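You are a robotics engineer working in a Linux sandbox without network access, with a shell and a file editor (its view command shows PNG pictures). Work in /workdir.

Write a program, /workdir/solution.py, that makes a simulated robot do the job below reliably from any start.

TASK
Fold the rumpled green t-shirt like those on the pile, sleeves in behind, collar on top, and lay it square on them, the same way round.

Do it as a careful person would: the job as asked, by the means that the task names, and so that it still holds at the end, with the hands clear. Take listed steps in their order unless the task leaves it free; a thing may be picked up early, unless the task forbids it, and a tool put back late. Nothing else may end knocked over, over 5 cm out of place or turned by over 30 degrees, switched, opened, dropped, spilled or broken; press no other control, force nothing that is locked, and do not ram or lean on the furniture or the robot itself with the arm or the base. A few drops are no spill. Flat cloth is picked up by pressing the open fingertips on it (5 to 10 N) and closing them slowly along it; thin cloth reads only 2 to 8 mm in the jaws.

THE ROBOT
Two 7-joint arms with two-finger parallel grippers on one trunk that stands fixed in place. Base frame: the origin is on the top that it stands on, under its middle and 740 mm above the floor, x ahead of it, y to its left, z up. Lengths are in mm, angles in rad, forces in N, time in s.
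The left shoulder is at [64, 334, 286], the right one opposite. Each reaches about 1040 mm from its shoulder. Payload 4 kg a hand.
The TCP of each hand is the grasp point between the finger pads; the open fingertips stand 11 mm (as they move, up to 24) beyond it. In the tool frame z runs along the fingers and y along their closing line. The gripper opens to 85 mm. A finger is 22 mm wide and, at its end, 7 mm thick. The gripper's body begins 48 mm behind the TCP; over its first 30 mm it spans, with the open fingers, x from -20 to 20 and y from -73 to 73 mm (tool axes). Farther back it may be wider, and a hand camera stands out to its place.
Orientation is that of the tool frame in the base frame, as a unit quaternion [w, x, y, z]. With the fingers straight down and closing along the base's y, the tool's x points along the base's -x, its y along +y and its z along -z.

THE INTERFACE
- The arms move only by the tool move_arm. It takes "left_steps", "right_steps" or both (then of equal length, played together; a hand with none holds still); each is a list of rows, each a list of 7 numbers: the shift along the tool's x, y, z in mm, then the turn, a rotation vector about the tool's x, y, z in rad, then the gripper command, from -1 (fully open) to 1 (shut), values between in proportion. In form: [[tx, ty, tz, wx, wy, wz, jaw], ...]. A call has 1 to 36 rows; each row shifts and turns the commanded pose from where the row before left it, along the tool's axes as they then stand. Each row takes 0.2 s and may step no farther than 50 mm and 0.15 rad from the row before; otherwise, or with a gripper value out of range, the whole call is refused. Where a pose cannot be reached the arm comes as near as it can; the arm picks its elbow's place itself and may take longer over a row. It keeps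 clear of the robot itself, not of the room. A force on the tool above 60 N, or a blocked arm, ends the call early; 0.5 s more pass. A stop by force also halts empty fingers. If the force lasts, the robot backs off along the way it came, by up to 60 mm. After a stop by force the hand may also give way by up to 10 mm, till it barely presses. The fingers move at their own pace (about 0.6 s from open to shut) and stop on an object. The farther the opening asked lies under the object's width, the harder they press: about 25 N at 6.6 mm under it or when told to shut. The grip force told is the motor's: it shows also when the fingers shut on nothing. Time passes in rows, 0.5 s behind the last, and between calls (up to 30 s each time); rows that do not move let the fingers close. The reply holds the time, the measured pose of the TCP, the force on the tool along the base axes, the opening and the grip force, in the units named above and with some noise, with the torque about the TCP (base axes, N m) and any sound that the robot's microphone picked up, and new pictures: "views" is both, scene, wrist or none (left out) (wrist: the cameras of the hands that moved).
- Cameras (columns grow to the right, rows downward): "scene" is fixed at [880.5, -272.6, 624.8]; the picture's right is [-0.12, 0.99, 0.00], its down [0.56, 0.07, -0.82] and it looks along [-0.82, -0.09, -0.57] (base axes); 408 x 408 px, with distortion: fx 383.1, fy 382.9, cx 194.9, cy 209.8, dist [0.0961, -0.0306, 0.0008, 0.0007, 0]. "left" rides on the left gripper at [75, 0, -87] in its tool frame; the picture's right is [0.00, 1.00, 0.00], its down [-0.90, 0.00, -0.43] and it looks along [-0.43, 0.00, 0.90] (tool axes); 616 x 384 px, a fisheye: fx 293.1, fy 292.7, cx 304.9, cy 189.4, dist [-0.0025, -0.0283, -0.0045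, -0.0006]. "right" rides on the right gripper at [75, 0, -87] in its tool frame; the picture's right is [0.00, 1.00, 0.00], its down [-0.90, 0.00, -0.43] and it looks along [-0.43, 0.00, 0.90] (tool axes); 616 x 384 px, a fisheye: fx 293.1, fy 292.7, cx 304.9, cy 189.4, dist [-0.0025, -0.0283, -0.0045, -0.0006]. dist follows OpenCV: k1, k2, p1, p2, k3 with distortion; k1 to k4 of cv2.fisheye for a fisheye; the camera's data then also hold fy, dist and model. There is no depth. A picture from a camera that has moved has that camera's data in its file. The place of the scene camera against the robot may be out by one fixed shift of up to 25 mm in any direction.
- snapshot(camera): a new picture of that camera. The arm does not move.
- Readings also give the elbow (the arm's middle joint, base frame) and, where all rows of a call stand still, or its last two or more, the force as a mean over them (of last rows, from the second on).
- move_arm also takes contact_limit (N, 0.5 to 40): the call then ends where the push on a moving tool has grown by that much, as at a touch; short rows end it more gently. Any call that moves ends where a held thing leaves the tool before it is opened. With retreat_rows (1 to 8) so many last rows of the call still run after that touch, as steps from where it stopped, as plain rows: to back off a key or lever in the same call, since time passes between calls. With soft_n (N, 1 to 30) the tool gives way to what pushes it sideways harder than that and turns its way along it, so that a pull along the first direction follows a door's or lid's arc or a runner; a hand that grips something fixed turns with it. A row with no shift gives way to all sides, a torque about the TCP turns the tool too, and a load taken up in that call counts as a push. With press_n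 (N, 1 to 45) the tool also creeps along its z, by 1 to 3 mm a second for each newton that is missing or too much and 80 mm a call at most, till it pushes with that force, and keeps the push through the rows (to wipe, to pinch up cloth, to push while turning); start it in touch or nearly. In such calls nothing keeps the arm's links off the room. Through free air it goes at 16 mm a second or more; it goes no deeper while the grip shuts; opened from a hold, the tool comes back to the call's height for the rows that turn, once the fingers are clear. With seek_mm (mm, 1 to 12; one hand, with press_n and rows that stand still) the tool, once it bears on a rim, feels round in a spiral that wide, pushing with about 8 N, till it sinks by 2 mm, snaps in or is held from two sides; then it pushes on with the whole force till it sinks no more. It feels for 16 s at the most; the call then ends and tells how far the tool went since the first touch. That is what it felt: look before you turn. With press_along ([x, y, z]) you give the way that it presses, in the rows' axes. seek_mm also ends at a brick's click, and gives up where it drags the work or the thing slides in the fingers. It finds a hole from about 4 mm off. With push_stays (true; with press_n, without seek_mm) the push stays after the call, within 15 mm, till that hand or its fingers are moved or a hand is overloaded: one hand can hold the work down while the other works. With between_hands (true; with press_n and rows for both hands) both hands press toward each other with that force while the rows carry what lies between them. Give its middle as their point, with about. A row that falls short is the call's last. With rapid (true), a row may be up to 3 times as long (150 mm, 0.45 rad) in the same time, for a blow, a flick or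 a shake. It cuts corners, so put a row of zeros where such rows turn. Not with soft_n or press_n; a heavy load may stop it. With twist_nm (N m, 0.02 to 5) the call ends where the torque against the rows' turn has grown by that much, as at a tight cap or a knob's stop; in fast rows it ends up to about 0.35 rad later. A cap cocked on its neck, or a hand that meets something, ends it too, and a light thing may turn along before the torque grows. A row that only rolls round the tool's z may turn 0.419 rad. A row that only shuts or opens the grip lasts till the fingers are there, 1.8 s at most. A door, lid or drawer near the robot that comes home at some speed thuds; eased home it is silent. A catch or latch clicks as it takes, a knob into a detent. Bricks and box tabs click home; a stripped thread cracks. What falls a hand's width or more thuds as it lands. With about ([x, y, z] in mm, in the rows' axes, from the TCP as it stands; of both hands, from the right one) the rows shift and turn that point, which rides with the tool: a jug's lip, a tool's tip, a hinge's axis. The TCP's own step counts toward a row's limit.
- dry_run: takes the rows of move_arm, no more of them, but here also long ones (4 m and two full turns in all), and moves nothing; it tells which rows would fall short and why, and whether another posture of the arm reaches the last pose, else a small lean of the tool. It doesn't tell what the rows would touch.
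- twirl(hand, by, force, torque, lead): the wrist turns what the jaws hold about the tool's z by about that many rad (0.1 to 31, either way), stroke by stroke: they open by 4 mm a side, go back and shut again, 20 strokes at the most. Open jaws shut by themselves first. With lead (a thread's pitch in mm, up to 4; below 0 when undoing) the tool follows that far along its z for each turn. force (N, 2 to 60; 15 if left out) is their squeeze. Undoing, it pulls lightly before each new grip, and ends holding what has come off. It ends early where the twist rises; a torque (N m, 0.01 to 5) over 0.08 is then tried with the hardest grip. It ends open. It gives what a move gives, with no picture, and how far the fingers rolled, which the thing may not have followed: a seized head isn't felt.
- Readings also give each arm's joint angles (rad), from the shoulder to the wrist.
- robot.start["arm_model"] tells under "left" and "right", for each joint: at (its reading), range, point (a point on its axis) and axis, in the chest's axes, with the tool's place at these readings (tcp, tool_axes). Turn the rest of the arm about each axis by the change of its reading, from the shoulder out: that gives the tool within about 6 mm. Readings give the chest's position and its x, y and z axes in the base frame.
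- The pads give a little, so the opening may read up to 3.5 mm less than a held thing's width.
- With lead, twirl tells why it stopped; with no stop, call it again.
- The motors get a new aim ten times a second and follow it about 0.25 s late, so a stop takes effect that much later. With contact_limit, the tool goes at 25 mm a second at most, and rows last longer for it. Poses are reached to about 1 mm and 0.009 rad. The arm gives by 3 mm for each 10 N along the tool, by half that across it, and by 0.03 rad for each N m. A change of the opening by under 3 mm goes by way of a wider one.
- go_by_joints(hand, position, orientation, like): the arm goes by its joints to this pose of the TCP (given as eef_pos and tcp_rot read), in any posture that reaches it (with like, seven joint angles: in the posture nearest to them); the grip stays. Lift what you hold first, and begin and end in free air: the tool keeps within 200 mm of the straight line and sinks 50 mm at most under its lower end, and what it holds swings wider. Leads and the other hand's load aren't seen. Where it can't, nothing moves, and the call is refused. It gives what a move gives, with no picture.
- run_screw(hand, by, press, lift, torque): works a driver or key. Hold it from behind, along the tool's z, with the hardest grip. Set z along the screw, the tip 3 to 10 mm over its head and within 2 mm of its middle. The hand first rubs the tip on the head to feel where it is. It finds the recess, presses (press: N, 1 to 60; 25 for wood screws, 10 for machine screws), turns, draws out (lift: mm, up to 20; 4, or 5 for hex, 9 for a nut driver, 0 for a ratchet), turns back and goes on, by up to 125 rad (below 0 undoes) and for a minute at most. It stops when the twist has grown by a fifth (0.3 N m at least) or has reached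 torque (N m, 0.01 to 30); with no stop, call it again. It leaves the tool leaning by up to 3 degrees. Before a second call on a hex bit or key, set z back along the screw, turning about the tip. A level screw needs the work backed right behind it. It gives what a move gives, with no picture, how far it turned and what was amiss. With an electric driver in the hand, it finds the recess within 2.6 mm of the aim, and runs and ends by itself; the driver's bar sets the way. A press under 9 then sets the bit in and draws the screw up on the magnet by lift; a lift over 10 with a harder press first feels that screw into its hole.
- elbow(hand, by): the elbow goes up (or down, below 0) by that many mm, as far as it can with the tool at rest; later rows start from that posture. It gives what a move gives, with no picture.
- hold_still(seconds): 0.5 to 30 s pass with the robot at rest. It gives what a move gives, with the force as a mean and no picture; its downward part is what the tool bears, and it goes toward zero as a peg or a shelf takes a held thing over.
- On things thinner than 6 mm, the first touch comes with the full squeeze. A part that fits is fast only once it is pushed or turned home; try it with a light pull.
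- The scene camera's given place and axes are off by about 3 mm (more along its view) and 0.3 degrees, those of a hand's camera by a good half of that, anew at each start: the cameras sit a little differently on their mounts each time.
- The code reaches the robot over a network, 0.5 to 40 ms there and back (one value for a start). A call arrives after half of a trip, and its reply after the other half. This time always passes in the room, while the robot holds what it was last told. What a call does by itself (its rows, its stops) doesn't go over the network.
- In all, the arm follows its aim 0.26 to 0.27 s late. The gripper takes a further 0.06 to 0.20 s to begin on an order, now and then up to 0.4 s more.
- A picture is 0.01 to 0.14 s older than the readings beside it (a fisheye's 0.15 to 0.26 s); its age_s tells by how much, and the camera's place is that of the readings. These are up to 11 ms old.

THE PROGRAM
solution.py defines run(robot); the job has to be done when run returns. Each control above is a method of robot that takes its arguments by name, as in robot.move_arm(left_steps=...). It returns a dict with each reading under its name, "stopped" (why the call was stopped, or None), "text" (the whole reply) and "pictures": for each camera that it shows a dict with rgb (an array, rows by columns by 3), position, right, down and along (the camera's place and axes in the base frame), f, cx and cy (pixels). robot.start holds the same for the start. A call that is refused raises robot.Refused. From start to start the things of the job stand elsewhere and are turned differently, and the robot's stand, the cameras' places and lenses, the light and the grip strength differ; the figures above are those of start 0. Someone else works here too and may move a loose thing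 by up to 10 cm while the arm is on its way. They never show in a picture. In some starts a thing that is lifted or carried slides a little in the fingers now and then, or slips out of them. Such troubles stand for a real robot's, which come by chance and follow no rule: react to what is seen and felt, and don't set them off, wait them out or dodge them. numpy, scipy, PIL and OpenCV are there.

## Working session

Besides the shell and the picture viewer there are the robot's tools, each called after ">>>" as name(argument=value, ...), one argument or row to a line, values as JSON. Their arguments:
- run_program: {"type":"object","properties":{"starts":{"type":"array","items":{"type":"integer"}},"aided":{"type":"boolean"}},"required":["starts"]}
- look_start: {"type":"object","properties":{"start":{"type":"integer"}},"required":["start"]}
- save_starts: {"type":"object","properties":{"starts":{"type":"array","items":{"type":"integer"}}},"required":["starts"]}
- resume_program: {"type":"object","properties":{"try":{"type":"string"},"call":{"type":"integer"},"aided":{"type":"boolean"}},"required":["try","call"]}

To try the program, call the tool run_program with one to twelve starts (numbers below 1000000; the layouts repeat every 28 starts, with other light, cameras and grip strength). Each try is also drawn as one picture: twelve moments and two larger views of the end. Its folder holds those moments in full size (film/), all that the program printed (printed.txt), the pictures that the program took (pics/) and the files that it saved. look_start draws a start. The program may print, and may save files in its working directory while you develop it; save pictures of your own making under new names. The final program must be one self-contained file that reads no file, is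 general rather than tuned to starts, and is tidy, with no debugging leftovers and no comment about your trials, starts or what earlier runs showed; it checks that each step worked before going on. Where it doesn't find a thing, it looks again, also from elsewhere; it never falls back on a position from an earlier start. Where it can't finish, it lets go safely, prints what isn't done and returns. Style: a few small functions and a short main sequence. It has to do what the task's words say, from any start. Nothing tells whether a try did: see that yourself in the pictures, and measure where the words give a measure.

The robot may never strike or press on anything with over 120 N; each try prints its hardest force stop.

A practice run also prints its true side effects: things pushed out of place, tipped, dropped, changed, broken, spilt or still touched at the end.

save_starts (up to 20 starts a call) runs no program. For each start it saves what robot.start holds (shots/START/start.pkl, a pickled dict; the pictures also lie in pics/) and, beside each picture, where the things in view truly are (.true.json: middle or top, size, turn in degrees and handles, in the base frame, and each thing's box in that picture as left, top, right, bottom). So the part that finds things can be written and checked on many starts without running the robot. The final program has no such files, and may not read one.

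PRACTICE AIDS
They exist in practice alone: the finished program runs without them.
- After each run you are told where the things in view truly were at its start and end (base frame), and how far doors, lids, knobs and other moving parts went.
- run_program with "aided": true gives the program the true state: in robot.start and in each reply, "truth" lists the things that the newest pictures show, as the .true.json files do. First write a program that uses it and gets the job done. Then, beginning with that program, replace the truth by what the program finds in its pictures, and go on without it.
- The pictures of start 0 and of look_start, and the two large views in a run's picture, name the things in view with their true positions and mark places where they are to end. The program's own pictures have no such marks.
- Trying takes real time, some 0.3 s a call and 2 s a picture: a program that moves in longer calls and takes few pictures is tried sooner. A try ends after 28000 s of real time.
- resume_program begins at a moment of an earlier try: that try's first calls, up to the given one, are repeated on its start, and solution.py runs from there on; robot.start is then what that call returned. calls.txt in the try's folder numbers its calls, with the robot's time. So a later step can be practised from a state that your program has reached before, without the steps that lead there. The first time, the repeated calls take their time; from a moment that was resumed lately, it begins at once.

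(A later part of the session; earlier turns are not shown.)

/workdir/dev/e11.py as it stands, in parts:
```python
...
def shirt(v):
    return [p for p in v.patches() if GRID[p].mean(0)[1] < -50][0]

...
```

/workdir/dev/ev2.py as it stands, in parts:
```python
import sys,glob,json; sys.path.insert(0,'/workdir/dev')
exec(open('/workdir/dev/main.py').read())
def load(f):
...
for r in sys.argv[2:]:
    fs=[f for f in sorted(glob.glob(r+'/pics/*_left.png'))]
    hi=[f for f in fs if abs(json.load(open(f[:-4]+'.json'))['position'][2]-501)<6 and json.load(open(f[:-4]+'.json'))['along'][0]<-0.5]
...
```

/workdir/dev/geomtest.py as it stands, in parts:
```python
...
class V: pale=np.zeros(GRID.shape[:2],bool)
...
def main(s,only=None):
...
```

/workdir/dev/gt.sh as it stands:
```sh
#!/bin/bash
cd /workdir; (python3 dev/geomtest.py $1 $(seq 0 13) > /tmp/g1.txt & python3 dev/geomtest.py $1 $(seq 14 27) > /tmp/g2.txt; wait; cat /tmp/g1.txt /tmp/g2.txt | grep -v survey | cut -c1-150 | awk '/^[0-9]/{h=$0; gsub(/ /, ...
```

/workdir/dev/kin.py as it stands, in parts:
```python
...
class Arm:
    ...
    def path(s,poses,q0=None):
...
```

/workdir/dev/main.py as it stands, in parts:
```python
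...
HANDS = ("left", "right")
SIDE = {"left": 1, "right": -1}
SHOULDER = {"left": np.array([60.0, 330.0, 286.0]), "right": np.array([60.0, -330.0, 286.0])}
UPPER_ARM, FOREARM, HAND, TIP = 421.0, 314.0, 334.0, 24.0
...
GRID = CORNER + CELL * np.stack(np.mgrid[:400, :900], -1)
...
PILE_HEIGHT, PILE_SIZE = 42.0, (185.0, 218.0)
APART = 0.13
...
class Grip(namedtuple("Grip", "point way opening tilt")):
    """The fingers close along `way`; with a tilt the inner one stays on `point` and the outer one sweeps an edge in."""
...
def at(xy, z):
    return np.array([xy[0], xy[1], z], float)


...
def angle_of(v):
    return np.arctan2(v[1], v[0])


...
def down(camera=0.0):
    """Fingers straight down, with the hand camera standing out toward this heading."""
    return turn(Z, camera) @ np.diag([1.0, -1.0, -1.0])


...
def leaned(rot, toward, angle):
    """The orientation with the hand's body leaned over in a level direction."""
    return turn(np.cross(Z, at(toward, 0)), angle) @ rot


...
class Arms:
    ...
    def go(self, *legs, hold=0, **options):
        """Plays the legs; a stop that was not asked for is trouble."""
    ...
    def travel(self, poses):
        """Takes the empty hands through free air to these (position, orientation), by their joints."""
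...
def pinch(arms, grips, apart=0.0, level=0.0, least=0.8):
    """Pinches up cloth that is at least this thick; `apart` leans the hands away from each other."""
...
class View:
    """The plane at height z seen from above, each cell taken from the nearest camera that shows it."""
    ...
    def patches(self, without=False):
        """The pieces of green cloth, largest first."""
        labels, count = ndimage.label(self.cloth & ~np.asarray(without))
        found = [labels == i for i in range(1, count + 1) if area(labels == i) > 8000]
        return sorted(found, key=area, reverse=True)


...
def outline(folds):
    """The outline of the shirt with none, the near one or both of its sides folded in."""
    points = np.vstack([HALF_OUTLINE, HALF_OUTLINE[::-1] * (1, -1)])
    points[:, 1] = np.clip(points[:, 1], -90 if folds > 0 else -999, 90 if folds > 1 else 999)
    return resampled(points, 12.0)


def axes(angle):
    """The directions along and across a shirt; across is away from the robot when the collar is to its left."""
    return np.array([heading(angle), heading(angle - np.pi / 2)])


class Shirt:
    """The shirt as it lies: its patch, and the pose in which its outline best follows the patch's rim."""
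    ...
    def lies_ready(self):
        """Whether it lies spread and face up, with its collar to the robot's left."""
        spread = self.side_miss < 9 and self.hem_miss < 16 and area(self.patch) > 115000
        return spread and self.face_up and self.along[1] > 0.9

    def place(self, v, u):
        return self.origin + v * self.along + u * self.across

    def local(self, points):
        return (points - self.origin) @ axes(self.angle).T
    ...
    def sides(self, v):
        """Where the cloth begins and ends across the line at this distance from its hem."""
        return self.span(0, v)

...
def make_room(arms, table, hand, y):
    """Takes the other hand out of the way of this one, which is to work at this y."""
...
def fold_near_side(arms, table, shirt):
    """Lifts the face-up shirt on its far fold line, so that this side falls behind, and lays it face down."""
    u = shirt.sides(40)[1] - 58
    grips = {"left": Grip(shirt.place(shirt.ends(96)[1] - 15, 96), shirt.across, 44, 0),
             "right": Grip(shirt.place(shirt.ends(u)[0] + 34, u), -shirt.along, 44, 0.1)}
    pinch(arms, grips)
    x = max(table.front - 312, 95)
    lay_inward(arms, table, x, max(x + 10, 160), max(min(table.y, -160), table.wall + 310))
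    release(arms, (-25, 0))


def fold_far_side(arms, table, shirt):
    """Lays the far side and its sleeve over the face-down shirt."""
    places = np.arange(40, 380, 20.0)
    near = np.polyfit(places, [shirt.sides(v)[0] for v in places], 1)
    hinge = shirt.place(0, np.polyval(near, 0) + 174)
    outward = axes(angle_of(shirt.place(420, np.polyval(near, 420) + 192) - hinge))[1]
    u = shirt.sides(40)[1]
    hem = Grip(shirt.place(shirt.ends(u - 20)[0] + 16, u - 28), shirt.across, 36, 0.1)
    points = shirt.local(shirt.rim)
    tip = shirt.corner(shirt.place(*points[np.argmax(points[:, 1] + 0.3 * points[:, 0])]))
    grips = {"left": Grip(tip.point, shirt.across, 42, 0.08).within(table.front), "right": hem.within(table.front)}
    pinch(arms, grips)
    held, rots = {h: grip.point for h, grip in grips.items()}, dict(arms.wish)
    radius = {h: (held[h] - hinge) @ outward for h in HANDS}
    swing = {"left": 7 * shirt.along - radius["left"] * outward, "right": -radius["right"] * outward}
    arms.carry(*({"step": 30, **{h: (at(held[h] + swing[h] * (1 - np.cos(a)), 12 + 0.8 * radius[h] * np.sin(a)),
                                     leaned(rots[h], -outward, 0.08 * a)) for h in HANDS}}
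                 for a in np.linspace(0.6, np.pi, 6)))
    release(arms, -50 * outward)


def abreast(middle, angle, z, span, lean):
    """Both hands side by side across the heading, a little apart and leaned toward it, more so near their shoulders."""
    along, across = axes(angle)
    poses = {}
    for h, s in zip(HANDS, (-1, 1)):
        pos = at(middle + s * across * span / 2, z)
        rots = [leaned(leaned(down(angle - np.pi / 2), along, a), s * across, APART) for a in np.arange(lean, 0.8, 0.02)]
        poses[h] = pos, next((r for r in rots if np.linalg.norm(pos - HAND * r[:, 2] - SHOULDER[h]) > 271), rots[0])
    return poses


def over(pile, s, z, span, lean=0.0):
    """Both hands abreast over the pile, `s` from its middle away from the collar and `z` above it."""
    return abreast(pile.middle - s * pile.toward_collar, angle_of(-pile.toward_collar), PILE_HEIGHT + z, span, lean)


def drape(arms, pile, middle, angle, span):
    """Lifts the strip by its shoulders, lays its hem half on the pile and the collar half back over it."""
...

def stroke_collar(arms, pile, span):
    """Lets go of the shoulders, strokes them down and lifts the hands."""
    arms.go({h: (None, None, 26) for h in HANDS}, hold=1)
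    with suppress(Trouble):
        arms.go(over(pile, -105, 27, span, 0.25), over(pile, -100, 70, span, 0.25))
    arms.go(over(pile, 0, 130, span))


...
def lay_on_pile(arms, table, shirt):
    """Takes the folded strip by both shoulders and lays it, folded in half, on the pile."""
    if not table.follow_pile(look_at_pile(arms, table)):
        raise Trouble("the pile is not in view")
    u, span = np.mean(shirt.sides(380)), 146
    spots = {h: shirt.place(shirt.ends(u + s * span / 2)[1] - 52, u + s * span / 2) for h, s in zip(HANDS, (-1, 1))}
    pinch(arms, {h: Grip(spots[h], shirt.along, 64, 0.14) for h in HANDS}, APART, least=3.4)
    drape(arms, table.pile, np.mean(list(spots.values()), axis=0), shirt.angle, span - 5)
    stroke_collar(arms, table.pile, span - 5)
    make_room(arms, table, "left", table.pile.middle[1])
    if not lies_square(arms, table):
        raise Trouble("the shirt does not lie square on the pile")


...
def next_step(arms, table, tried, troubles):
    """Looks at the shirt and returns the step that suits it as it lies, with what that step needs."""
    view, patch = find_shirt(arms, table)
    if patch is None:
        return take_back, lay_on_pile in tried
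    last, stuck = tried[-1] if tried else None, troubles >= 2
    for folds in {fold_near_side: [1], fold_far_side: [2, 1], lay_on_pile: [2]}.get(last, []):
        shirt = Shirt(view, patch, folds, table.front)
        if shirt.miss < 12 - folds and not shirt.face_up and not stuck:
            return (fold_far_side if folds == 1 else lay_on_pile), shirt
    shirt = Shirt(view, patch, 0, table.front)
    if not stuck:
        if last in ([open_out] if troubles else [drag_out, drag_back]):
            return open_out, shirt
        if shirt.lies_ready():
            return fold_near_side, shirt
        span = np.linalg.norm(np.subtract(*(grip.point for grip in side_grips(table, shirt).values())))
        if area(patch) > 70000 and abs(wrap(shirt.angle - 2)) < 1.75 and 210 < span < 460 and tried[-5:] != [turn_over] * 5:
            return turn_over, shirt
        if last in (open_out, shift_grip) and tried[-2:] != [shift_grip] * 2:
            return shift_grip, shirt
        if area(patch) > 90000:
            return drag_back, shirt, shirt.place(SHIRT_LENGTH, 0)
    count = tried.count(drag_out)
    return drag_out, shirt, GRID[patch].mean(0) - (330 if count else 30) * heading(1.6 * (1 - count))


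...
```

View /tmp/e.png

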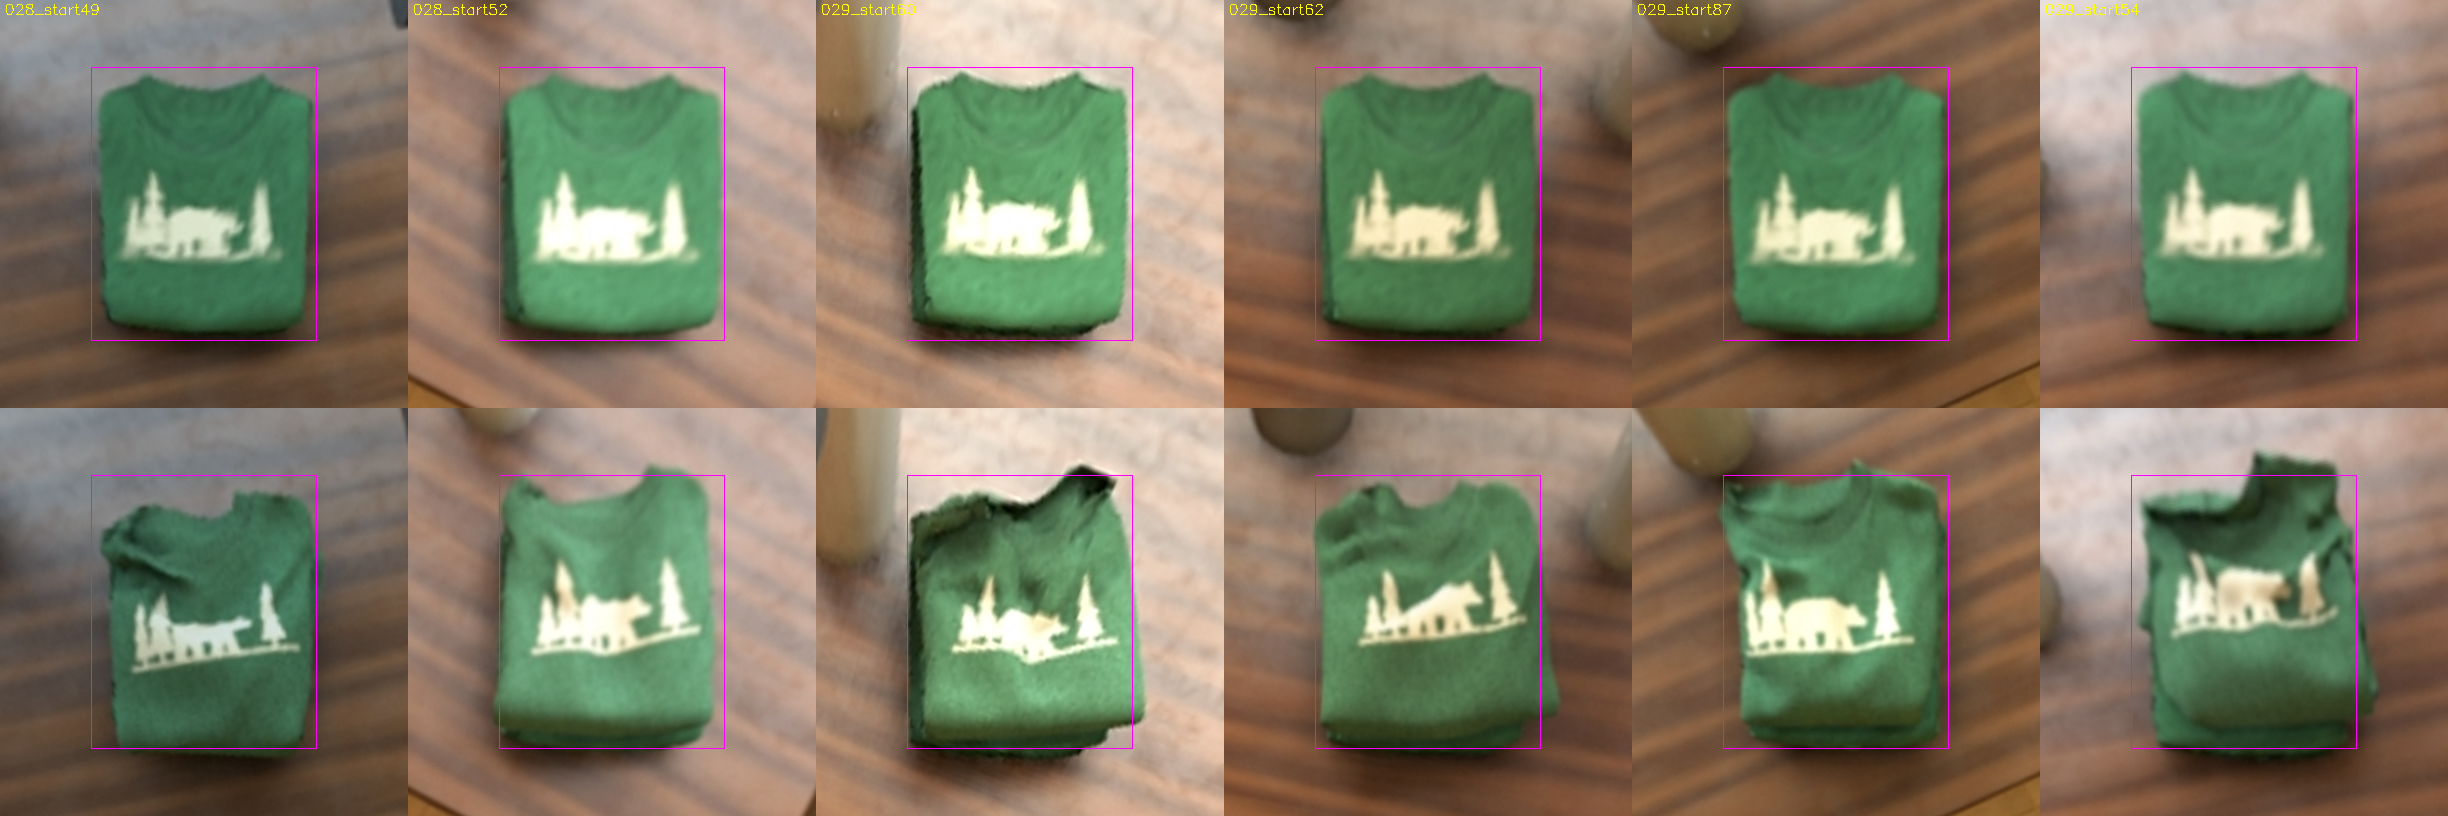

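```bash
cd /workdir && for f in dev/ev.py dev/ev2.py; do python3 - "$f" <<'E'
import sys,re
s=open(sys.argv[1]).read()
s=re.sub(r"    hi=\[.*\n","    import os; hi=[f for f in fs if os.path.exists(f.replace('left','right')) and not os.path.exists(f.replace('left','scene'))]\n",s)
open(sys.argv[1],'w').write(s)
E
done; python3 dev/ev2.py /tmp/e.png runs/028_start49 runs/028_start52 runs/029_start{60,62,87,54}
```

```text
028_start49 miss 4.1 ang 84 near [-81, -89, -94, -108, -117] strip [(-78, 99), (-89, 84), (-96, 71), (-108, 71), (-115, 70)] ends [429, 417]
028_start52 miss 4.7 ang 82 near [-46, -71, -92, -106, -120] strip [(-48, 119), (-81, 105), (-98, 84), (-115, 70), (-120, 56)] ends [426, 305]
029_start60 miss 4.7 ang 97 near [-77, -83, -84, -92, -97] strip [(-75, 82), (-82, 88), (-85, 86), (-92, 85), (-97, 90)] ends [422, 420]
029_start62 miss 6.7 ang 86 near [-71, -68, -78, -88, -107] strip [(-66, 90), (-74, 78), (-98, 68), (-118, 52), (-143, 49)] ends [426, 209]
029_start87 miss 4.6 ang 82 near [-73, -87, -96, -116, -127] strip [(-69, 95), (-88, 84), (-104, 74), (-128, 65), (-134, 57)] ends [429, 252]
029_start54 miss 10.3 ang 86 near [-61, -80, -89, -98, -113] strip [(-62, 100), (-90, 88), (-108, 66), (-130, 46), (-153, 41)] ends [426, 200]
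```

View /tmp/e.png

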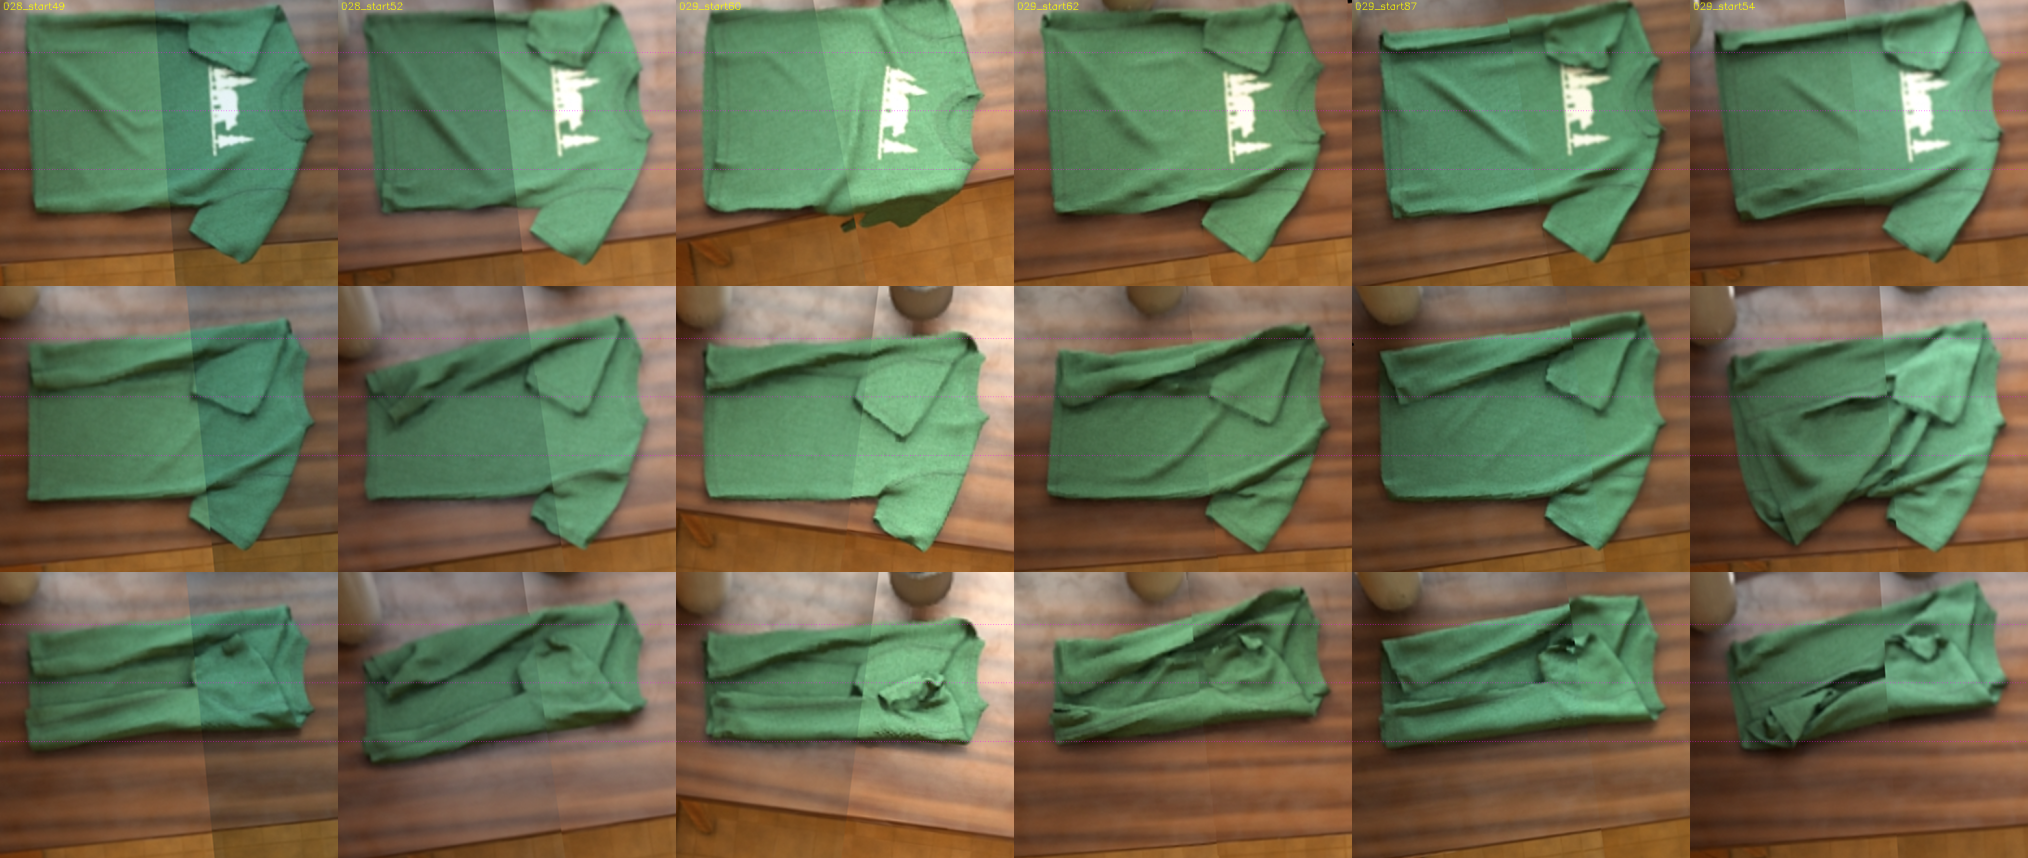

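```bash
cd /workdir && grep -h "shirt[12]" runs/02[5-9]*/printed.txt | cut -c1-110; echo; grep -h "fold_near_side" runs/02[5-9]*/printed.txt | cut -c1-130
```

```text
[115] v11_shirt1 114k miss 6.0/8/4 ang 84 print 0  -> fold_far_side l(442,-231) w5.6 r(328,-518) w3.7
[79] v08_shirt1 114k miss 6.5/9/6 ang 90 print 0  -> fold_far_side l(443,-18) w2.4 r(364,-316) w4.7
[89] v09_shirt2 79k miss 5.4/6/5 ang 90 print 0  -> lay_on_pile[92] v10_pile [301.9 406.3] out 4.2 [179.3 214.
[79] v08_shirt1 111k miss 5.3/3/4 ang 85 print 0  -> fold_far_side l(445,-231) w3.2 r(358,-534) w3.5
[89] v09_shirt2 75k miss 4.9/4/4 ang 92 print 0  -> lay_on_pile[92] v10_pile [247.1 115.2] out -20.0 [179.9 21
[79] v08_shirt1 113k miss 5.9/5/4 ang 87 print 0  -> fold_far_side l(444,-185) w4.0 r(361,-486) w4.1
[89] v09_shirt2 76k miss 4.3/3/6 ang 90 print 0  -> lay_on_pile[92] v10_pile [224.7 158.6] out 9.7 [180.7 217.
[91] v09_shirt1 114k miss 6.3/6/5 ang 87 print 0  -> fold_far_side l(442,-15) w2.6 r(369,-316) w2.8
[101] v10_shirt2 75k miss 5.0/6/6 ang 90 print 0  -> lay_on_pile[104] v11_pile [245.2 549.4] out -14.3 [180.6 
[81] v08_shirt1 108k miss 8.4/3/11 ang 83 print 0  -> fold_far_side l(394,-31) w3.7 r(302,-328) w2.8
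[91] v09_shirt2 75k miss 5.4/4/9 ang 93 print 0  -> lay_on_pile[94] v10_pile [242.9 527.7] out 27.8 [183.4 216
[94] v10_shirt1 110k miss 10.6/10/32 ang 91 print 0  -> fold_far_side l(394,-3) w2.8 r(324,-268) w3.0
[104] v11_shirt2 72k miss 6.7/6/5 ang 99 print 0  -> lay_on_pile[107] v12_pile [170.2 540.6] out -13.4 [179.2 
[58] v07_shirt1 108k miss 5.2/4/5 ang 99 print 0  -> fold_far_side l(345,49) w3.0 r(340,-269) w2.8
[68] v08_shirt2 73k miss 5.4/4/4 ang 99 print 0  -> lay_on_pile[71] v09_pile [142.5 521.6] out 21.0 [180.6 218
[115] v11_shirt1 104k miss 9.3/4/20 ang 87 print 0  -> fold_far_side l(442,-202) w4.1 r(354,-500) w2.4
[125] v12_shirt2 68k miss 9.4/4/11 ang 93 print 0  -> lay_on_pile[128] v13_pile [221.5 153.2] out 9.5 [178.9 2
[79] v08_shirt1 114k miss 7.7/3/7 ang 83 print 0  -> fold_far_side l(442,-70) w4.1 r(351,-364) w3.2
[89] v09_shirt2 75k miss 6.3/5/8 ang 91 print 0  -> lay_on_pile[92] v10_pile [301.5 371.1] out -24.4 [181.4 21

[103] v10_shirt0 137k miss 7.1/5/6 ang 84 print 3804  -> fold_near_side l(395,-111) w4.9 r(360,-471) w3.0
[67] v07_shirt0 137k miss 6.5/5/5 ang 83 print 4728  -> fold_near_side l(394,118) w6.0 r(353,-243) w5.9
[67] v07_shirt0 137k miss 7.2/5/6 ang 84 print 3584  -> fold_near_side l(389,-153) w3.5 r(361,-515) w5.3
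[67] v07_shirt0 136k miss 7.0/5/6 ang 83 print 4524  -> fold_near_side l(392,-99) w5.9 r(355,-464) w5.6
[79] v08_shirt0 135k miss 7.2/4/8 ang 86 print 2504  -> fold_near_side l(384,127) w4.2 r(360,-232) w5.4
[67] v07_shirt0 132k miss 8.5/5/15 ang 83 print 4528  -> fold_near_side l(341,117) w4.5 r(302,-239) w3.0
[82] v09_shirt0 128k miss 10.6/6/16 ang 84 print 4544  -> fold_near_side l(338,123) w3.4 r(312,-227) w5.6
[46] v06_shirt0 129k miss 8.2/7/5 ang 78 print 4524  -> fold_near_side l(377,104) w4.4 r(306,-245) w3.8
[103] v10_shirt0 131k miss 9.0/6/15 ang 83 print 4780  -> fold_near_side l(383,-102) w3.0 r(340,-451) w6.3
[67] v07_shirt0 129k miss 10.0/5/10 ang 80 print 4096  -> fold_near_side l(389,101) w5.1 r(337,-252) w3.5
```

```bash
cd /workdir && python3 - <<'E'
p='dev/main.py'; s=open(p).read()
def rep(a,b):
    global s
    assert s.count(a)==1,(a,s.count(a)); s=s.replace(a,b)
rep('''    u = shirt.sides(40)[1] - 58
    grips = {"left": Grip(shirt.place(shirt.ends(96)[1] - 15, 96), shirt.across, 44, 0),
             "right": Grip(shirt.place(shirt.ends(u)[0] + 34, u), -shirt.along, 44, 0.1)}
    pinch(arms, grips)
''','''    collar = max((shirt.ends(u)[1], u) for u in range(20, 80, 4))[1]
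    top, bottom = np.clip(collar + 40, 74, 100), shirt.sides(40)[1] - 46
    pinch(arms, {"left": Grip(shirt.place(shirt.ends(top)[1] - 16, top), shirt.across, 44, 0),
                 "right": Grip(shirt.place(shirt.ends(bottom)[0] + 34, bottom), -shirt.along, 44, 0.1)})
''')
rep("np.polyval(near, 0) + 174","np.polyval(near, 0) + 180")
rep("np.polyval(near, 420) + 192","np.polyval(near, 420) + 190")
rep('''def abreast(middle, angle, z, span, lean):
    """Both hands side by side across the heading, a little apart and leaned toward it, more so near their shoulders."""
    along, across = axes(angle)
    poses = {}
    for h, s in zip(HANDS, (-1, 1)):
        pos = at(middle + s * across * span / 2, z)
        rots = [leaned(leaned(down(angle - np.pi / 2), along, a), s * across, APART) for a in np.arange(lean, 0.8, 0.02)]
        poses[h] = pos, next((r for r in rots if np.linalg.norm(pos - HAND * r[:, 2] - SHOULDER[h]) > 271), rots[0])
    return poses
''','''def leaning_pose(hand, pos, rot, way, lean):
    """The pose leaned this way, and farther if the wrist would else come too near its shoulder."""
    rots = [leaned(rot, way, angle) for angle in np.arange(lean, 0.8, 0.02)]
    return pos, next((r for r in rots if np.linalg.norm(pos - HAND * r[:, 2] - SHOULDER[hand]) > 271), rots[0])


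def abreast(middle, angle, z, span, lean):
    """Both hands side by side across the heading, leaned toward it and a little apart."""
    along, across = axes(angle)
    return {h: leaning_pose(h, at(middle - SIDE[h] * across * span / 2, z),
                            leaned(down(angle - np.pi / 2), -SIDE[h] * across, APART), along, lean) for h in HANDS}
''')
rep('''def stroke_collar(arms, pile, span):
    """Lets go of the shoulders, strokes them down and lifts the hands."""
    arms.go({h: (None, None, 26) for h in HANDS}, hold=1)
    with suppress(Trouble):
        arms.go(over(pile, -105, 27, span, 0.25), over(pile, -100, 70, span, 0.25))
    arms.go(over(pile, 0, 130, span))
''','''def stroke_shoulders(arms, pile, span):
    """Lets go of the shoulders, strokes them down and lifts the hands; tells whether both got to the end."""
    end = over(pile, -105, 27, span, 0.25)
    arms.go({h: (None, None, 26) for h in HANDS}, hold=1)
    with suppress(Trouble):
        arms.go(end)
    reached = all(np.linalg.norm(arms.pos(h) - end[h][0]) < 18 for h in HANDS)
    arms.go(*[over(pile, -95, 70, span, 0.25)] * reached, over(pile, 0, 130, span))
    return reached


def stroke_collar(arms, pile):
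    """Strokes the collar down with the open left hand."""
    out = -pile.toward_collar
    start, *path = (leaning_pose("left", at(pile.middle + s * out, PILE_HEIGHT + z), down(angle_of(out)), out, 0.3)
                    for s, z in ((-20, 130), (-35, 36), (-75, 22), (-112, 18), (-100, 80), (0, 150)))
    arms.travel({"left": start})
    arms.go({"left": (None, None, 85)}, hold=1)
    arms.go(*({"left": pose, "step": 30} for pose in path))
''')
rep('''    u, span = np.mean(shirt.sides(380)), 146
    spots = {h: shirt.place(shirt.ends(u + s * span / 2)[1] - 52, u + s * span / 2) for h, s in zip(HANDS, (-1, 1))}
    pinch(arms, {h: Grip(spots[h], shirt.along, 64, 0.14) for h in HANDS}, APART, least=3.4)
    drape(arms, table.pile, np.mean(list(spots.values()), axis=0), shirt.angle, span - 5)
    stroke_collar(arms, table.pile, span - 5)
    make_room(arms, table, "left", table.pile.middle[1])
''','''    middle, span = np.mean(shirt.sides(380)), 146
    lanes = {h: middle - SIDE[h] * span / 2 for h in HANDS}
    ends = {h: shirt.ends(lanes[h])[1] for h in HANDS}
    v = np.mean([*ends.values()]) - 52
    grips = {h: Grip(shirt.place(v, lanes[h]), shirt.along, np.clip(ends[h] - v + 12, 54, 76), 0.14) for h in HANDS}
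    pinch(arms, grips, APART, least=3.4)
    drape(arms, table.pile, shirt.place(v, middle), shirt.angle, span - 5)
    stroked = stroke_shoulders(arms, table.pile, span - 5)
    make_room(arms, table, "left", table.pile.middle[1])
    if not stroked:
        with suppress(Trouble):
            stroke_collar(arms, table.pile)
''')
rep('''        return spread and self.face_up and self.along[1] > 0.9
''','''        return spread and self.face_up and self.along[1] > 0.9

    def lies_folded(self, slack):
        """Whether it lies face down and follows the folded outline."""
        return not self.face_up and max(self.miss / 9.5, self.side_miss / 10, self.hem_miss / 18) < slack
''')
rep('''        if shirt.miss < 12 - folds and not shirt.face_up and not stuck:''','''        if shirt.lies_folded(0.85 + 0.15 * tried.count(fold_near_side)) and not stuck:''')
open(p,'w').write(s)
E
cat > /tmp/t.py <<'E'
import sys,glob,json,os; sys.path.insert(0,'/workdir/dev')
exec(open('/workdir/dev/main.py').read())
def load(f):
    d=json.load(open(f[:-4]+'.json')); d={k:np.array(v) if isinstance(v,list) else v for k,v in d.items()}; d['rgb']=cv2.imread(f)[...,::-1].copy(); return d
for r in sys.argv[1:]:
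    fs=sorted(glob.glob(r+'/pics/*_left.png')); hi=[f for f in fs if os.path.exists(f.replace('left','right')) and not os.path.exists(f.replace('left','scene'))]
    f=hi[-5]; V=View([load(f),load(f.replace('left','right'))]); shirt=Shirt(V,min(V.patches(),key=lambda p:GRID[p][:,1].mean()),0,999)
    print(r,max((shirt.ends(u)[1], u) for u in range(20, 80, 4)),[int(shirt.ends(u)[1]) for u in range(-70,120,10)],shirt.sides(40))
E
python3 /tmp/t.py runs/028_start49 runs/028_start52 runs/029_start{60,62,87,54}; bash dev/gt.sh "pile"
```

```text
runs/028_start49 (np.float64(440.9599870797887), 40) [437, 437, 430, 427, 425, 425, 426, 428, 429, 434, 438, 440, 433, 428, 425, 423, 420, 415, 411] (np.float64(-149.50033784689862), np.float64(155.4358309207588))
runs/028_start52 (np.float64(440.809823940175), 40) [426, 425, 422, 420, 421, 422, 423, 424, 428, 433, 440, 440, 436, 434, 433, 431, 426, 421, 418] (np.float64(-148.3871011366859), np.float64(156.6740927242509))
runs/029_start60 (np.float64(423.1300421382773), 76) [413, 417, 419, 423, 430, 430, 424, 418, 414, 414, 413, 413, 414, 417, 423, 421, 415, 409, 404] (np.float64(-154.11531639807745), np.float64(156.10588990493125))
runs/029_start62 (np.float64(434.5979997559802), 44) [433, 433, 426, 423, 421, 421, 420, 422, 425, 428, 434, 434, 429, 429, 426, 423, 420, 416, 411] (np.float64(-153.7809265099598), np.float64(156.54434566512913))
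runs/029_start87 (np.float64(437.94298579543477), 36) [432, 427, 423, 421, 421, 421, 423, 425, 429, 434, 437, 434, 432, 428, 427, 425, 419, 416, 412] (np.float64(-121.2593496768587), np.float64(162.82499757912174))
runs/029_start54 (np.float64(437.83726722767193), 40) [435, 433, 426, 423, 423, 423, 423, 424, 427, 434, 437, 437, 434, 433, 430, 428, 424, 421, 418] (np.float64(-124.92650124979522), np.float64(162.64063478820088))
0 (257,152,11)   pile            n155 arm  149 fore-fore  cam   10 wall  208 wr pole  119 own  170 ex  -45 q6 1.89 L q3 0.7 q7 -1.6..1.9  R q3 0.2 q7 -2.5..0.2
1 (310,429,10)   pile            n160 arm  160 hand-hand  cam    8 wall   64 el pole  153 own  219 ex  -74 q6 2.04 L q3 1.6 q7 -1.4..1.2  R q3 0.2 q7 -2.6..-0.3
2 (327,453,11)   pile            n162 arm  132 hand-hand  cam    8 wall  114 el pole  137 own  245 ex  -52 q6 1.92 L q3 1.9 q7 -1.6..1.5  R q3 0.2 q7 -2.6..-0.3
3 (307,368,-25)   pile            n159 arm  106 fore-fore  cam    8 wall  113 el pole  118 own  220 ex   -1 q6 1.92 L q3 1.5 q7 -1.6..3.1  R q3 0.3 q7 -2.8..-0.3
4 (143,523,21)   pile            n195 arm  122 base-hand  cam    8 wall   64 el pole  105 own  172 ex -145 q6 2.04 L q3 2.1 q7 -2.0..2.6  R q3 0.2 q7 -2.5..-0.3
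5 (286,414,10)   pile            n161 arm  132 hand-hand  cam    8 wall  114 el pole  137 own  191 ex  -80 q6 2.01 L q3 1.7 q7 -1.6..1.3  R q3 0.2 q7 -2.6..-0.3
6 (222,158,10)   pile            n156 arm  151 hand-fore  cam   10 wall  316 wr pole  119 own  146 ex  -51 q6 1.88 L q3 0.8 q7 -1.6..2.1  R q3 0.2 q7 -2.7..0.2
7 (315,450,-8)   pile            n162 arm  132 hand-hand  cam    8 wall  114 el pole  131 own  250 ex  -26 q6 1.96 L q3 2.0 q7 -1.6..1.9  R q3 0.3 q7 -2.8..-0.3
8 (226,149,5)   pile            n155 arm  151 fore-fore  cam   10 wall  316 wr pole  119 own  154 ex  -48 q6 1.88 L q3 0.7 q7 -1.6..2.0  R q3 0.2 q7 -2.8..0.2
9 (288,501,19)   pile            n164 arm  134 hand-hand  cam    8 wall  114 el pole  137 own  239 ex  -98 q6 2.04 L q3 1.7 q7 -1.6..1.3  R q3 0.2 q7 -2.5..-0.3
10 (294,345,-22)   pile            n158 arm  131 base-hand  cam    8 wall  206 el pole  118 own  196 ex  -29 q6 1.91 L q3 2.3 q7 -1.6..2.2  R q3 0.3 q7 -2.8..-0.2
11 (334,398,6)   pile            n161 arm  132 hand-hand  cam    8 wall  114 el pole  137 own  230 ex  -44 q6 1.88 L q3 2.2 q7 -1.6..1.7  R q3 0.2 q7 -2.6..-0.3
12 (283,143,-27)   pile            n158 arm  143 fore-fore  cam    8 wall  280 wr pole  115 own  202 ex  -14 q6 1.89 L q3 0.3 q7 -1.6..2.1  R q3 0.2 q7 -2.9..0.3
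13 (260,132,-4)   pile            n154 arm  148 fore-fore  cam   11 wall  200 wr pole  118 own  180 ex  -37 q6 1.90 L q3 0.5 q7 -1.6..1.8  R q3 0.2 q7 -2.8..0.2
14 (284,450,28)   pile            n161 arm  132 hand-hand  cam    8 wall  114 el pole  137 own  191 ex -101 q6 2.02 L q3 1.6 q7 -1.6..1.0  R q3 0.2 q7 -2.3..-0.3
15 (295,402,4)   pile            n159 arm  159 hand-hand  cam    8 wall   64 el pole  140 own  197 ex  -62 q6 2.04 L q3 1.6 q7 -1.4..1.2  R q3 0.2 q7 -2.8..-0.3
16 (255,128,14)   pile            n155 arm  143 fore-fore  cam   11 wall  280 wr pole  115 own  185 ex  -37 q6 1.89 L q3 0.6 q7 -1.6..1.8  R q3 0.1 q7 -2.5..0.3
17 (340,76,-6)   pile            n154 arm  131 fore-fore  cam   11 wall  242 wr pole  112 own  264 ex   21 q6 1.89 L q3 0.1 q7 -1.6..1.5  R q3 0.2 q7 -2.7..0.4
18 (279,445,-1)   pile            n162 arm  132 hand-hand  cam    8 wall  114 el pole  122 own  212 ex  -68 q6 2.04 L q3 1.8 q7 -1.6..1.6  R q3 0.3 q7 -2.8..-0.3
19 (292,473,11)   pile            n163 arm  133 hand-hand  cam    8 wall  114 el pole  137 own  229 ex  -83 q6 2.04 L q3 1.7 q7 -1.6..1.4  R q3 0.2 q7 -2.6..-0.3
20 (237,117,-24)   pile            n158 arm  136 fore-fore  cam    9 wall  256 wr pole  113 own  180 ex  -34 q6 1.88 L q3 0.3 q7 -1.6..1.9  R q3 0.2 q7 -3.0..0.3
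21 (242,550,-15)   pile            n166 arm  160 hand-hand  cam    8 wall   64 el pole  126 own  249 ex  -44 q6 2.04 L q3 2.1 q7 -1.4..2.8  R q3 0.3 q7 -2.9..-0.3
22 (305,362,-21)   pile            n159 arm  113 up-fore    cam    8 wall  112 el pole  123 own  211 ex  -17 q6 1.91 L q3 1.5 q7 -1.6..3.1  R q3 0.3 q7 -2.8..-0.3
23 (292,416,-10)   pile            n161 arm  132 hand-hand  cam    8 wall  114 el pole  121 own  214 ex  -46 q6 1.99 L q3 1.9 q7 -1.6..1.8  R q3 0.3 q7 -2.8..-0.3
24 (241,527,28)   pile            n164 arm  144 hand-hand  cam    9 wall   64 el pole  114 own  223 ex -136 q6 2.04 L q3 1.7 q7 -1.7..1.4  R q3 0.2 q7 -2.4..-0.3
25 (241,87,-18)   pile            n157 arm  128 hand-fore  cam    9 wall  234 wr pole  111 own  196 ex  -27 q6 1.88 L q3 0.2 q7 -1.6..1.7  R q3 0.3 q7 -3.0..0.4
26 (170,540,-14)   pile            n169 arm  127 base-hand  cam    9 wall   64 el pole  114 own  241 ex  -77 q6 2.04 L q3 2.0 q7 -1.7..2.7  R q3 0.3 q7 -2.9..-0.3
27 (288,416,32)   pile            n161 arm  132 hand-hand  cam    8 wall  114 el pole  137 own  170 ex -101 q6 1.97 L q3 1.7 q7 -1.6..0.9  R q3 0.2 q7 -2.2..-0.3
```

```bash
cd /workdir && tail -17 runs/029_start87/moves.txt | head -13 | cut -c1-240; cat dev/percall.py; python3 dev/percall.py pile 22; python3 dev/percall.py pile 4 | tail -12
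```

```text
92 move_ 2 rt4 t289.4  l [443 364 424] w84.4 F[ 0.3 -0.8  0.3] q[-0.1  0.3  0.   1.2  0.   1.8  0.1] e[170 341 692] r [442  -1 424] w84.7 F[0.5 1.2 0.5] q[ 0.7  0.5 -0.   0.8 -0.1  1.9 -0.7] e[ 232 -205  650]
93 go_by 0 rt5 t295.3  l [156  35 134] w84.4 F[-0.1  0.   0.5] q[ 1.3  0.2 -0.1  2.3  0.3  0.4 -1.6] e[ 86 251 698]
94 go_by 0 rt3 t298.2  r [308  40 133] w84.7 F[0.3 0.1 0.8] q[ 0.9  0.6 -0.   1.6 -0.   1.1 -0.9] e[ 213 -131  624]
95 move_ 3 rt7 t299.4  l [157  35  34] w64.2 F[ 0.5  0.1 -1.2] q[ 1.4  0.5  0.1  2.4  0.4  0.  -1.7] e[ 92 121 649] r [310  38  35] w63.9 F[ 0.9  0.  -0.1] q[ 1.   0.8 -0.   1.6 -0.   0.9 -0.9] e[234 -86 580]
96 move_ 13 rt40 t302.6  l [158   3  27] w6.9 F[0.5 2.  6.2] q[ 1.5  0.6  0.2  2.4  0.4  0.  -1.8] e[ 82 103 637] r [309   8  28] w6.4 F[-0.8  2.1  8.2] q[ 0.9  0.8 -0.   1.7 -0.   0.8 -0.9] e[ 246 -101  588]
97 move_ 13 rt46 t306.1  l [265 101 446] w3.9 F[-0.7 -0.6 -0.8] q[ 1.  -0.1  0.   1.5  0.1  1.6 -0.5] e[ 46 365 707] r [401  44 444] w3.6 F[-0.5  0.4  0.2] q[ 0.8  0.5  0.1  0.7 -0.2  1.9 -1.2] e[ 212 -186  652]
98 move_ 13 rt37 t309.8  l [358 426 463] w3.9 F[-0.5 -0.8 -0.8] q[ 1.6 -0.4  1.4  1.3  0.3  1.9  1.9] e[ 76 484 675] r [297 286 463] w3.6 F[-0.5  0.1  0.2] q[ 1.3  0.7  0.3  0.4 -0.2  1.7 -2.8] e[142 -75 612]
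99 move_ 9 rt21 t312.2  l [270 466 460] w3.9 F[-0.5 -1.2 -0.3] q[ 1.2 -0.5  1.   1.5  0.3  2.   1.9] e[-10 510 661] r [206 327 457] w3.6 F[ 0.1 -0.1  0.5] q[ 1.4  0.7  0.3  0.4 -0.2  1.7 -2.8] e[106 -56 603]
100 move_ 12 rt31 t315.3  l [453 384 254] w3.9 F[ 1.2  0.  -0.3] q[ 2.1 -0.6  1.8  1.7  0.5  1.3  1.7] e[186 536 630] r [395 249 256] w3.6 F[0.5 0.3 0.1] q[ 1.1  0.8  0.3  0.7 -0.2  1.4 -2.8] e[198 -47 565]
101 move_ 10 rt35 t318.0  l [283 460  90] w3.9 F[ 0.6 -0.5  1.1] q[ 1.7 -0.7  2.   2.3  0.8  0.9  1.7] e[110 593 611] r [221 327  91] w3.6 F[0.5 0.  0.5] q[ 1.4  1.   0.2  1.  -0.2  1.  -2.7] e[123  10 525]
102 move_ 2 rt17 t319.4  l [283 460  90] w25.9 F[-0.2 -0.9 -0.3] q[ 1.7 -0.7  2.   2.3  0.8  0.9  1.7] e[113 593 612] r [221 327  91] w25.6 F[0.4 0.  0.5] q[ 1.4  1.   0.2  1.  -0.2  1.  -2.7] e[125   9 525]
103 move_ 3 rt14 t320.8  l [246 478 135] w25.9 F[ 1.  -0.5  1.3] q[ 1.7 -0.6  1.9  2.2  0.7  1.1  1.8] e[107 557 639] r [185 343 136] w25.6 F[-0.3 -0.2 -0.3] q[ 1.3  0.9  0.1  1.  -0.4  1.1 -2.8] e[146  -6 542]
104 move_ 3 rt8 t322.1  l [333 438 196] w25.9 F[0.1 0.1 0.4] q[ 1.6 -0.5  1.7  2.1  0.5  1.1  1.8] e[ 81 542 648] r [272 305 196] w25.6 F[-0.3 -0.1 -0.4] q[ 1.3  0.9  0.2  0.9 -0.2  1.3 -2.7] e[138 -16 555]
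import sys; args=sys.argv[1:]; sys.argv=['x']
exec(open('/workdir/dev/geomtest.py').read().split("if __name__")[0])
_go,_travel=Arms.go,Arms.travel
def wrapcall(f,name):
    def g(self,*a,**k):
        i=len(self.robot.trace)
        try: return f(self,*a,**k)
        finally:
            print(np.round(self.pos('left')).astype(int),np.round(self.pos('right')).astype(int),end=''); report(name,self.robot,i,-9999)
    return g
Arms.go,Arms.travel=wrapcall(_go,'go'),wrapcall(_travel,'travel')
main(int(args[1]),[args[0]])
22 (305, 362, -21) 487 -470 -66.0
[420 200 380] [ 420 -200  380]  go              n 12 arm  374 hand-fore  cam  242 wall 9518 wr pole  293 own  351 ex  119 q6 1.65 L q3 0.4 q7 1.2..2.3  R q3 1.0 q7 -2.4..-1.6
[440 300 400] [ 440 -150  400]  travel          n 16 arm  400 hand-hand  cam  242 wall 9666 el pole  300 own  426 ex  119 q6 1.84 L q3 0.4 q7 -0.1..1.2  R q3 0.6 q7 -1.6..-0.4
[440 300 400] [ 440 -150  400]  go              n  2 arm  450 fore-fore  cam  391 wall 9666 el pole  341 own  444 ex  169 q6 1.84 L q3 0.0 q7 -0.1..-0.1  R q3 0.0 q7 -0.4..-0.4
  survey          n 30 arm  374 hand-fore  cam  242 wall  -11 wr pole  293 own  351 ex  119 q6 1.84 L q3 0.4 q7 -0.1..2.3  R q3 1.0 q7 -2.4..-0.4
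[440  84 400] [ 440 -216  400]  travel          n 16 arm  300 fore-fore  cam  244 wall 9641 el pole  328 own  444 ex  169 q6 1.88 L q3 0.0 q7 -0.5..-0.1  R q3 0.0 q7 -0.4..-0.3
[440  84 400] [ 440 -216  400]  go              n  2 arm  300 fore-fore  cam  244 wall 9641 el pole  328 own  457 ex  217 q6 1.88 L q3 0.0 q7 -0.5..-0.5  R q3 0.0 q7 -0.3..-0.3
[440 362 400] [440   0 400]  travel          n 16 arm  300 fore-fore  cam  244 wall 9641 el pole  309 own  444 ex  168 q6 1.88 L q3 0.0 q7 -0.5..0.1  R q3 0.0 q7 -0.7..-0.3
[440 362 400] [440   0 400]  go              n  2 arm  366 hand-hand  cam  308 wall 9739 el pole  309 own  444 ex  168 q6 1.87 L q3 0.0 q7 0.1..0.1  R q3 0.0 q7 -0.7..-0.7
[177  21 110] [323  22 110]  travel          n 16 arm  132 hand-hand  cam   18 wall 9739 el pole  151 own  295 ex   91 q6 1.87 L q3 0.0 q7 -1.5..0.1  R q3 0.0 q7 -0.9..-0.7
[177  21  11] [323  21  11]  go              n  3 arm  170 hand-hand  cam   18 wall 9820 el pole  149 own  278 ex   97 q6 1.05 L q3 0.2 q7 -1.6..-1.5  R q3 0.0 q7 -0.9..-0.9
[177 -11   9] [323 -11   9]  go              n 13 arm  170 hand-hand  cam   18 wall 9833 el pole  137 own  278 ex  100 q6 0.88 L q3 0.2 q7 -1.6..-1.6  R q3 0.0 q7 -0.9..-0.9
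[285  86 425] [415  32 425]  go              n 13 arm  161 hand-hand  cam    8 wall 9738 el pole  140 own  317 ex   55 q6 1.87 L q3 0.1 q7 -1.6..-0.5  R q3 0.1 q7 -1.1..-0.8
[358 417 440] [307 285 440]  go              n 13 arm  158 fore-hand  cam    9 wall 9751 el pole  168 own  355 ex   10 q6 1.91 L q3 1.5 q7 -0.3..2.5  R q3 0.3 q7 -2.8..-1.2
[265 453 436] [214 321 436]  go              n  9 arm  172 fore-hand  cam   45 wall 9871 el pole  123 own  348 ex  -17 q6 1.89 L q3 1.5 q7 2.1..2.5  R q3 0.3 q7 -2.8..-2.8
[454 380 232] [404 248 232]  go              n 12 arm  117 fore-fore  cam   14 wall 9887 el pole  125 own  336 ex  -13 q6 1.85 L q3 1.5 q7 2.1..2.7  R q3 0.3 q7 -2.8..-2.7
[279 448  66] [228 316  66]  go              n 10 arm  113 up-fore    cam   14 wall 9901 el pole  130 own  233 ex  228 q6 1.40 L q3 1.3 q7 2.7..3.1  R q3 0.3 q7 -2.7..-2.7
[279 448  66] [228 316  66]  go              n  2 arm  122 up-fore    cam   18 wall 9948 el pole  130 own  233 ex  247 q6 1.00 L q3 0.8 q7 3.1..3.1  R q3 0.2 q7 -2.7..-2.7
[232 465  69] [182 334  69]  go              n  2 arm  120 up-fore    cam   15 wall 9944 el pole  139 own  211 ex  257 q6 1.00 L q3 0.9 q7 2.9..3.0  R q3 0.2 q7 -2.8..-2.8
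[330 428 172] [280 296 172]  go              n  4 arm  127 up-fore    cam   16 wall 9919 el pole  140 own  219 ex  159 q6 1.25 L q3 1.0 q7 2.7..2.8  R q3 0.3 q7 -2.8..-2.7
[330 428 172] [440   0 400]  travel          n  8 arm  158 up-fore    cam   17 wall 9740 el pole  140 own  272 ex  159 q6 1.82 L q3 1.0 q7 2.7..2.7  R q3 0.3 q7 -2.7..-0.7
[440 362 400] [440   0 400]  travel          n 16 arm  366 hand-hand  cam  293 wall 9739 el pole  298 own  272 ex  159 q6 1.87 L q3 1.0 q7 0.1..2.7  R q3 0.0 q7 -0.7..-0.7
[440 362 400] [440   0 400]  go              n  2 arm  366 hand-hand  cam  308 wall 9739 el pole  309 own  444 ex  168 q6 1.87 L q3 0.0 q7 0.1..0.1  R q3 0.0 q7 -0.7..-0.7
  pile            n159 arm  113 up-fore    cam    8 wall  112 el pole  123 own  211 ex  -17 q6 1.91 L q3 1.5 q7 -1.6..3.1  R q3 0.3 q7 -2.8..-0.3
[242 636 232] [292 505 232]  go              n 13 arm  194 up-hand    cam   63 wall 9908 el pole  128 own  310 ex -144 q6 1.96 L q3 1.8 q7 1.8..2.1  R q3 0.2 q7 -2.5..-2.4
[ 66 569  66] [117 437  66]  go              n 10 arm  127 base-hand  cam   40 wall 9973 el pole  153 own  209 ex -124 q6 1.34 L q3 2.0 q7 1.8..1.9  R q3 0.2 q7 -2.5..-2.2
[ 66 569  66] [117 437  66]  go              n  2 arm  127 base-hand  cam   76 wall 9974 el pole  213 own  209 ex -124 q6 1.04 L q3 2.0 q7 1.8..1.8  R q3 0.1 q7 -2.2..-2.2
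[ 20 551  69] [109 420  69]  go              n  2 arm  122 base-hand  cam   79 wall 9983 el pole  210 own  196 ex -112 q6 1.37 L q3 2.1 q7 1.8..1.8  R q3 0.1 q7 -2.3..-2.2
[118 589 172] [168 457 172]  go              n  4 arm  131 base-hand  cam   47 wall 9982 el pole  152 own  205 ex -102 q6 1.33 L q3 1.9 q7 1.9..2.0  R q3 0.1 q7 -2.5..-2.3
[118 589 172] [440   0 400]  travel          n  8 arm  154 base-hand  cam   47 wall 9740 el pole  152 own  238 ex -102 q6 1.82 L q3 1.6 q7 2.0..2.0  R q3 0.1 q7 -2.5..-0.7
[124 516 172] [440   0 400]  travel          n  8 arm  505 fore-fore  cam  546 wall 9740 el pole  298 own  216 ex -102 q6 1.82 L q3 1.6 q7 0.5..2.0  R q3 0.0 q7 -0.7..-0.7
[124 516 172] [440   0 400]  go              n  2 arm  508 up-hand    cam  562 wall 9740 el pole  298 own  216 ex   79 q6 1.82 L q3 0.0 q7 0.5..0.5  R q3 0.0 q7 -0.7..-0.7
[143 523 192] [440   0 400]  go              n 16 arm  507 up-hand    cam  559 wall 9740 el pole  298 own  172 ex   81 q6 1.82 L q3 0.1 q7 0.2..0.5  R q3 0.0 q7 -0.7..-0.7
[440 523 400] [440   0 400]  travel          n 16 arm  481 fore-hand  cam  467 wall 9739 el pole  298 own  230 ex   81 q6 1.87 L q3 0.0 q7 0.4..0.5  R q3 0.0 q7 -0.7..-0.7
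[440 523 400] [440   0 400]  go              n  2 arm  481 fore-hand  cam  467 wall 9739 el pole  309 own  483 ex  196 q6 1.87 L q3 0.0 q7 0.4..0.4  R q3 0.0 q7 -0.7..-0.7
  pile            n195 arm  122 base-hand  cam    8 wall   64 el pole  105 own  172 ex -145 q6 2.04 L q3 2.1 q7 -2.0..2.6  R q3 0.2 q7 -2.5..-0.3
```

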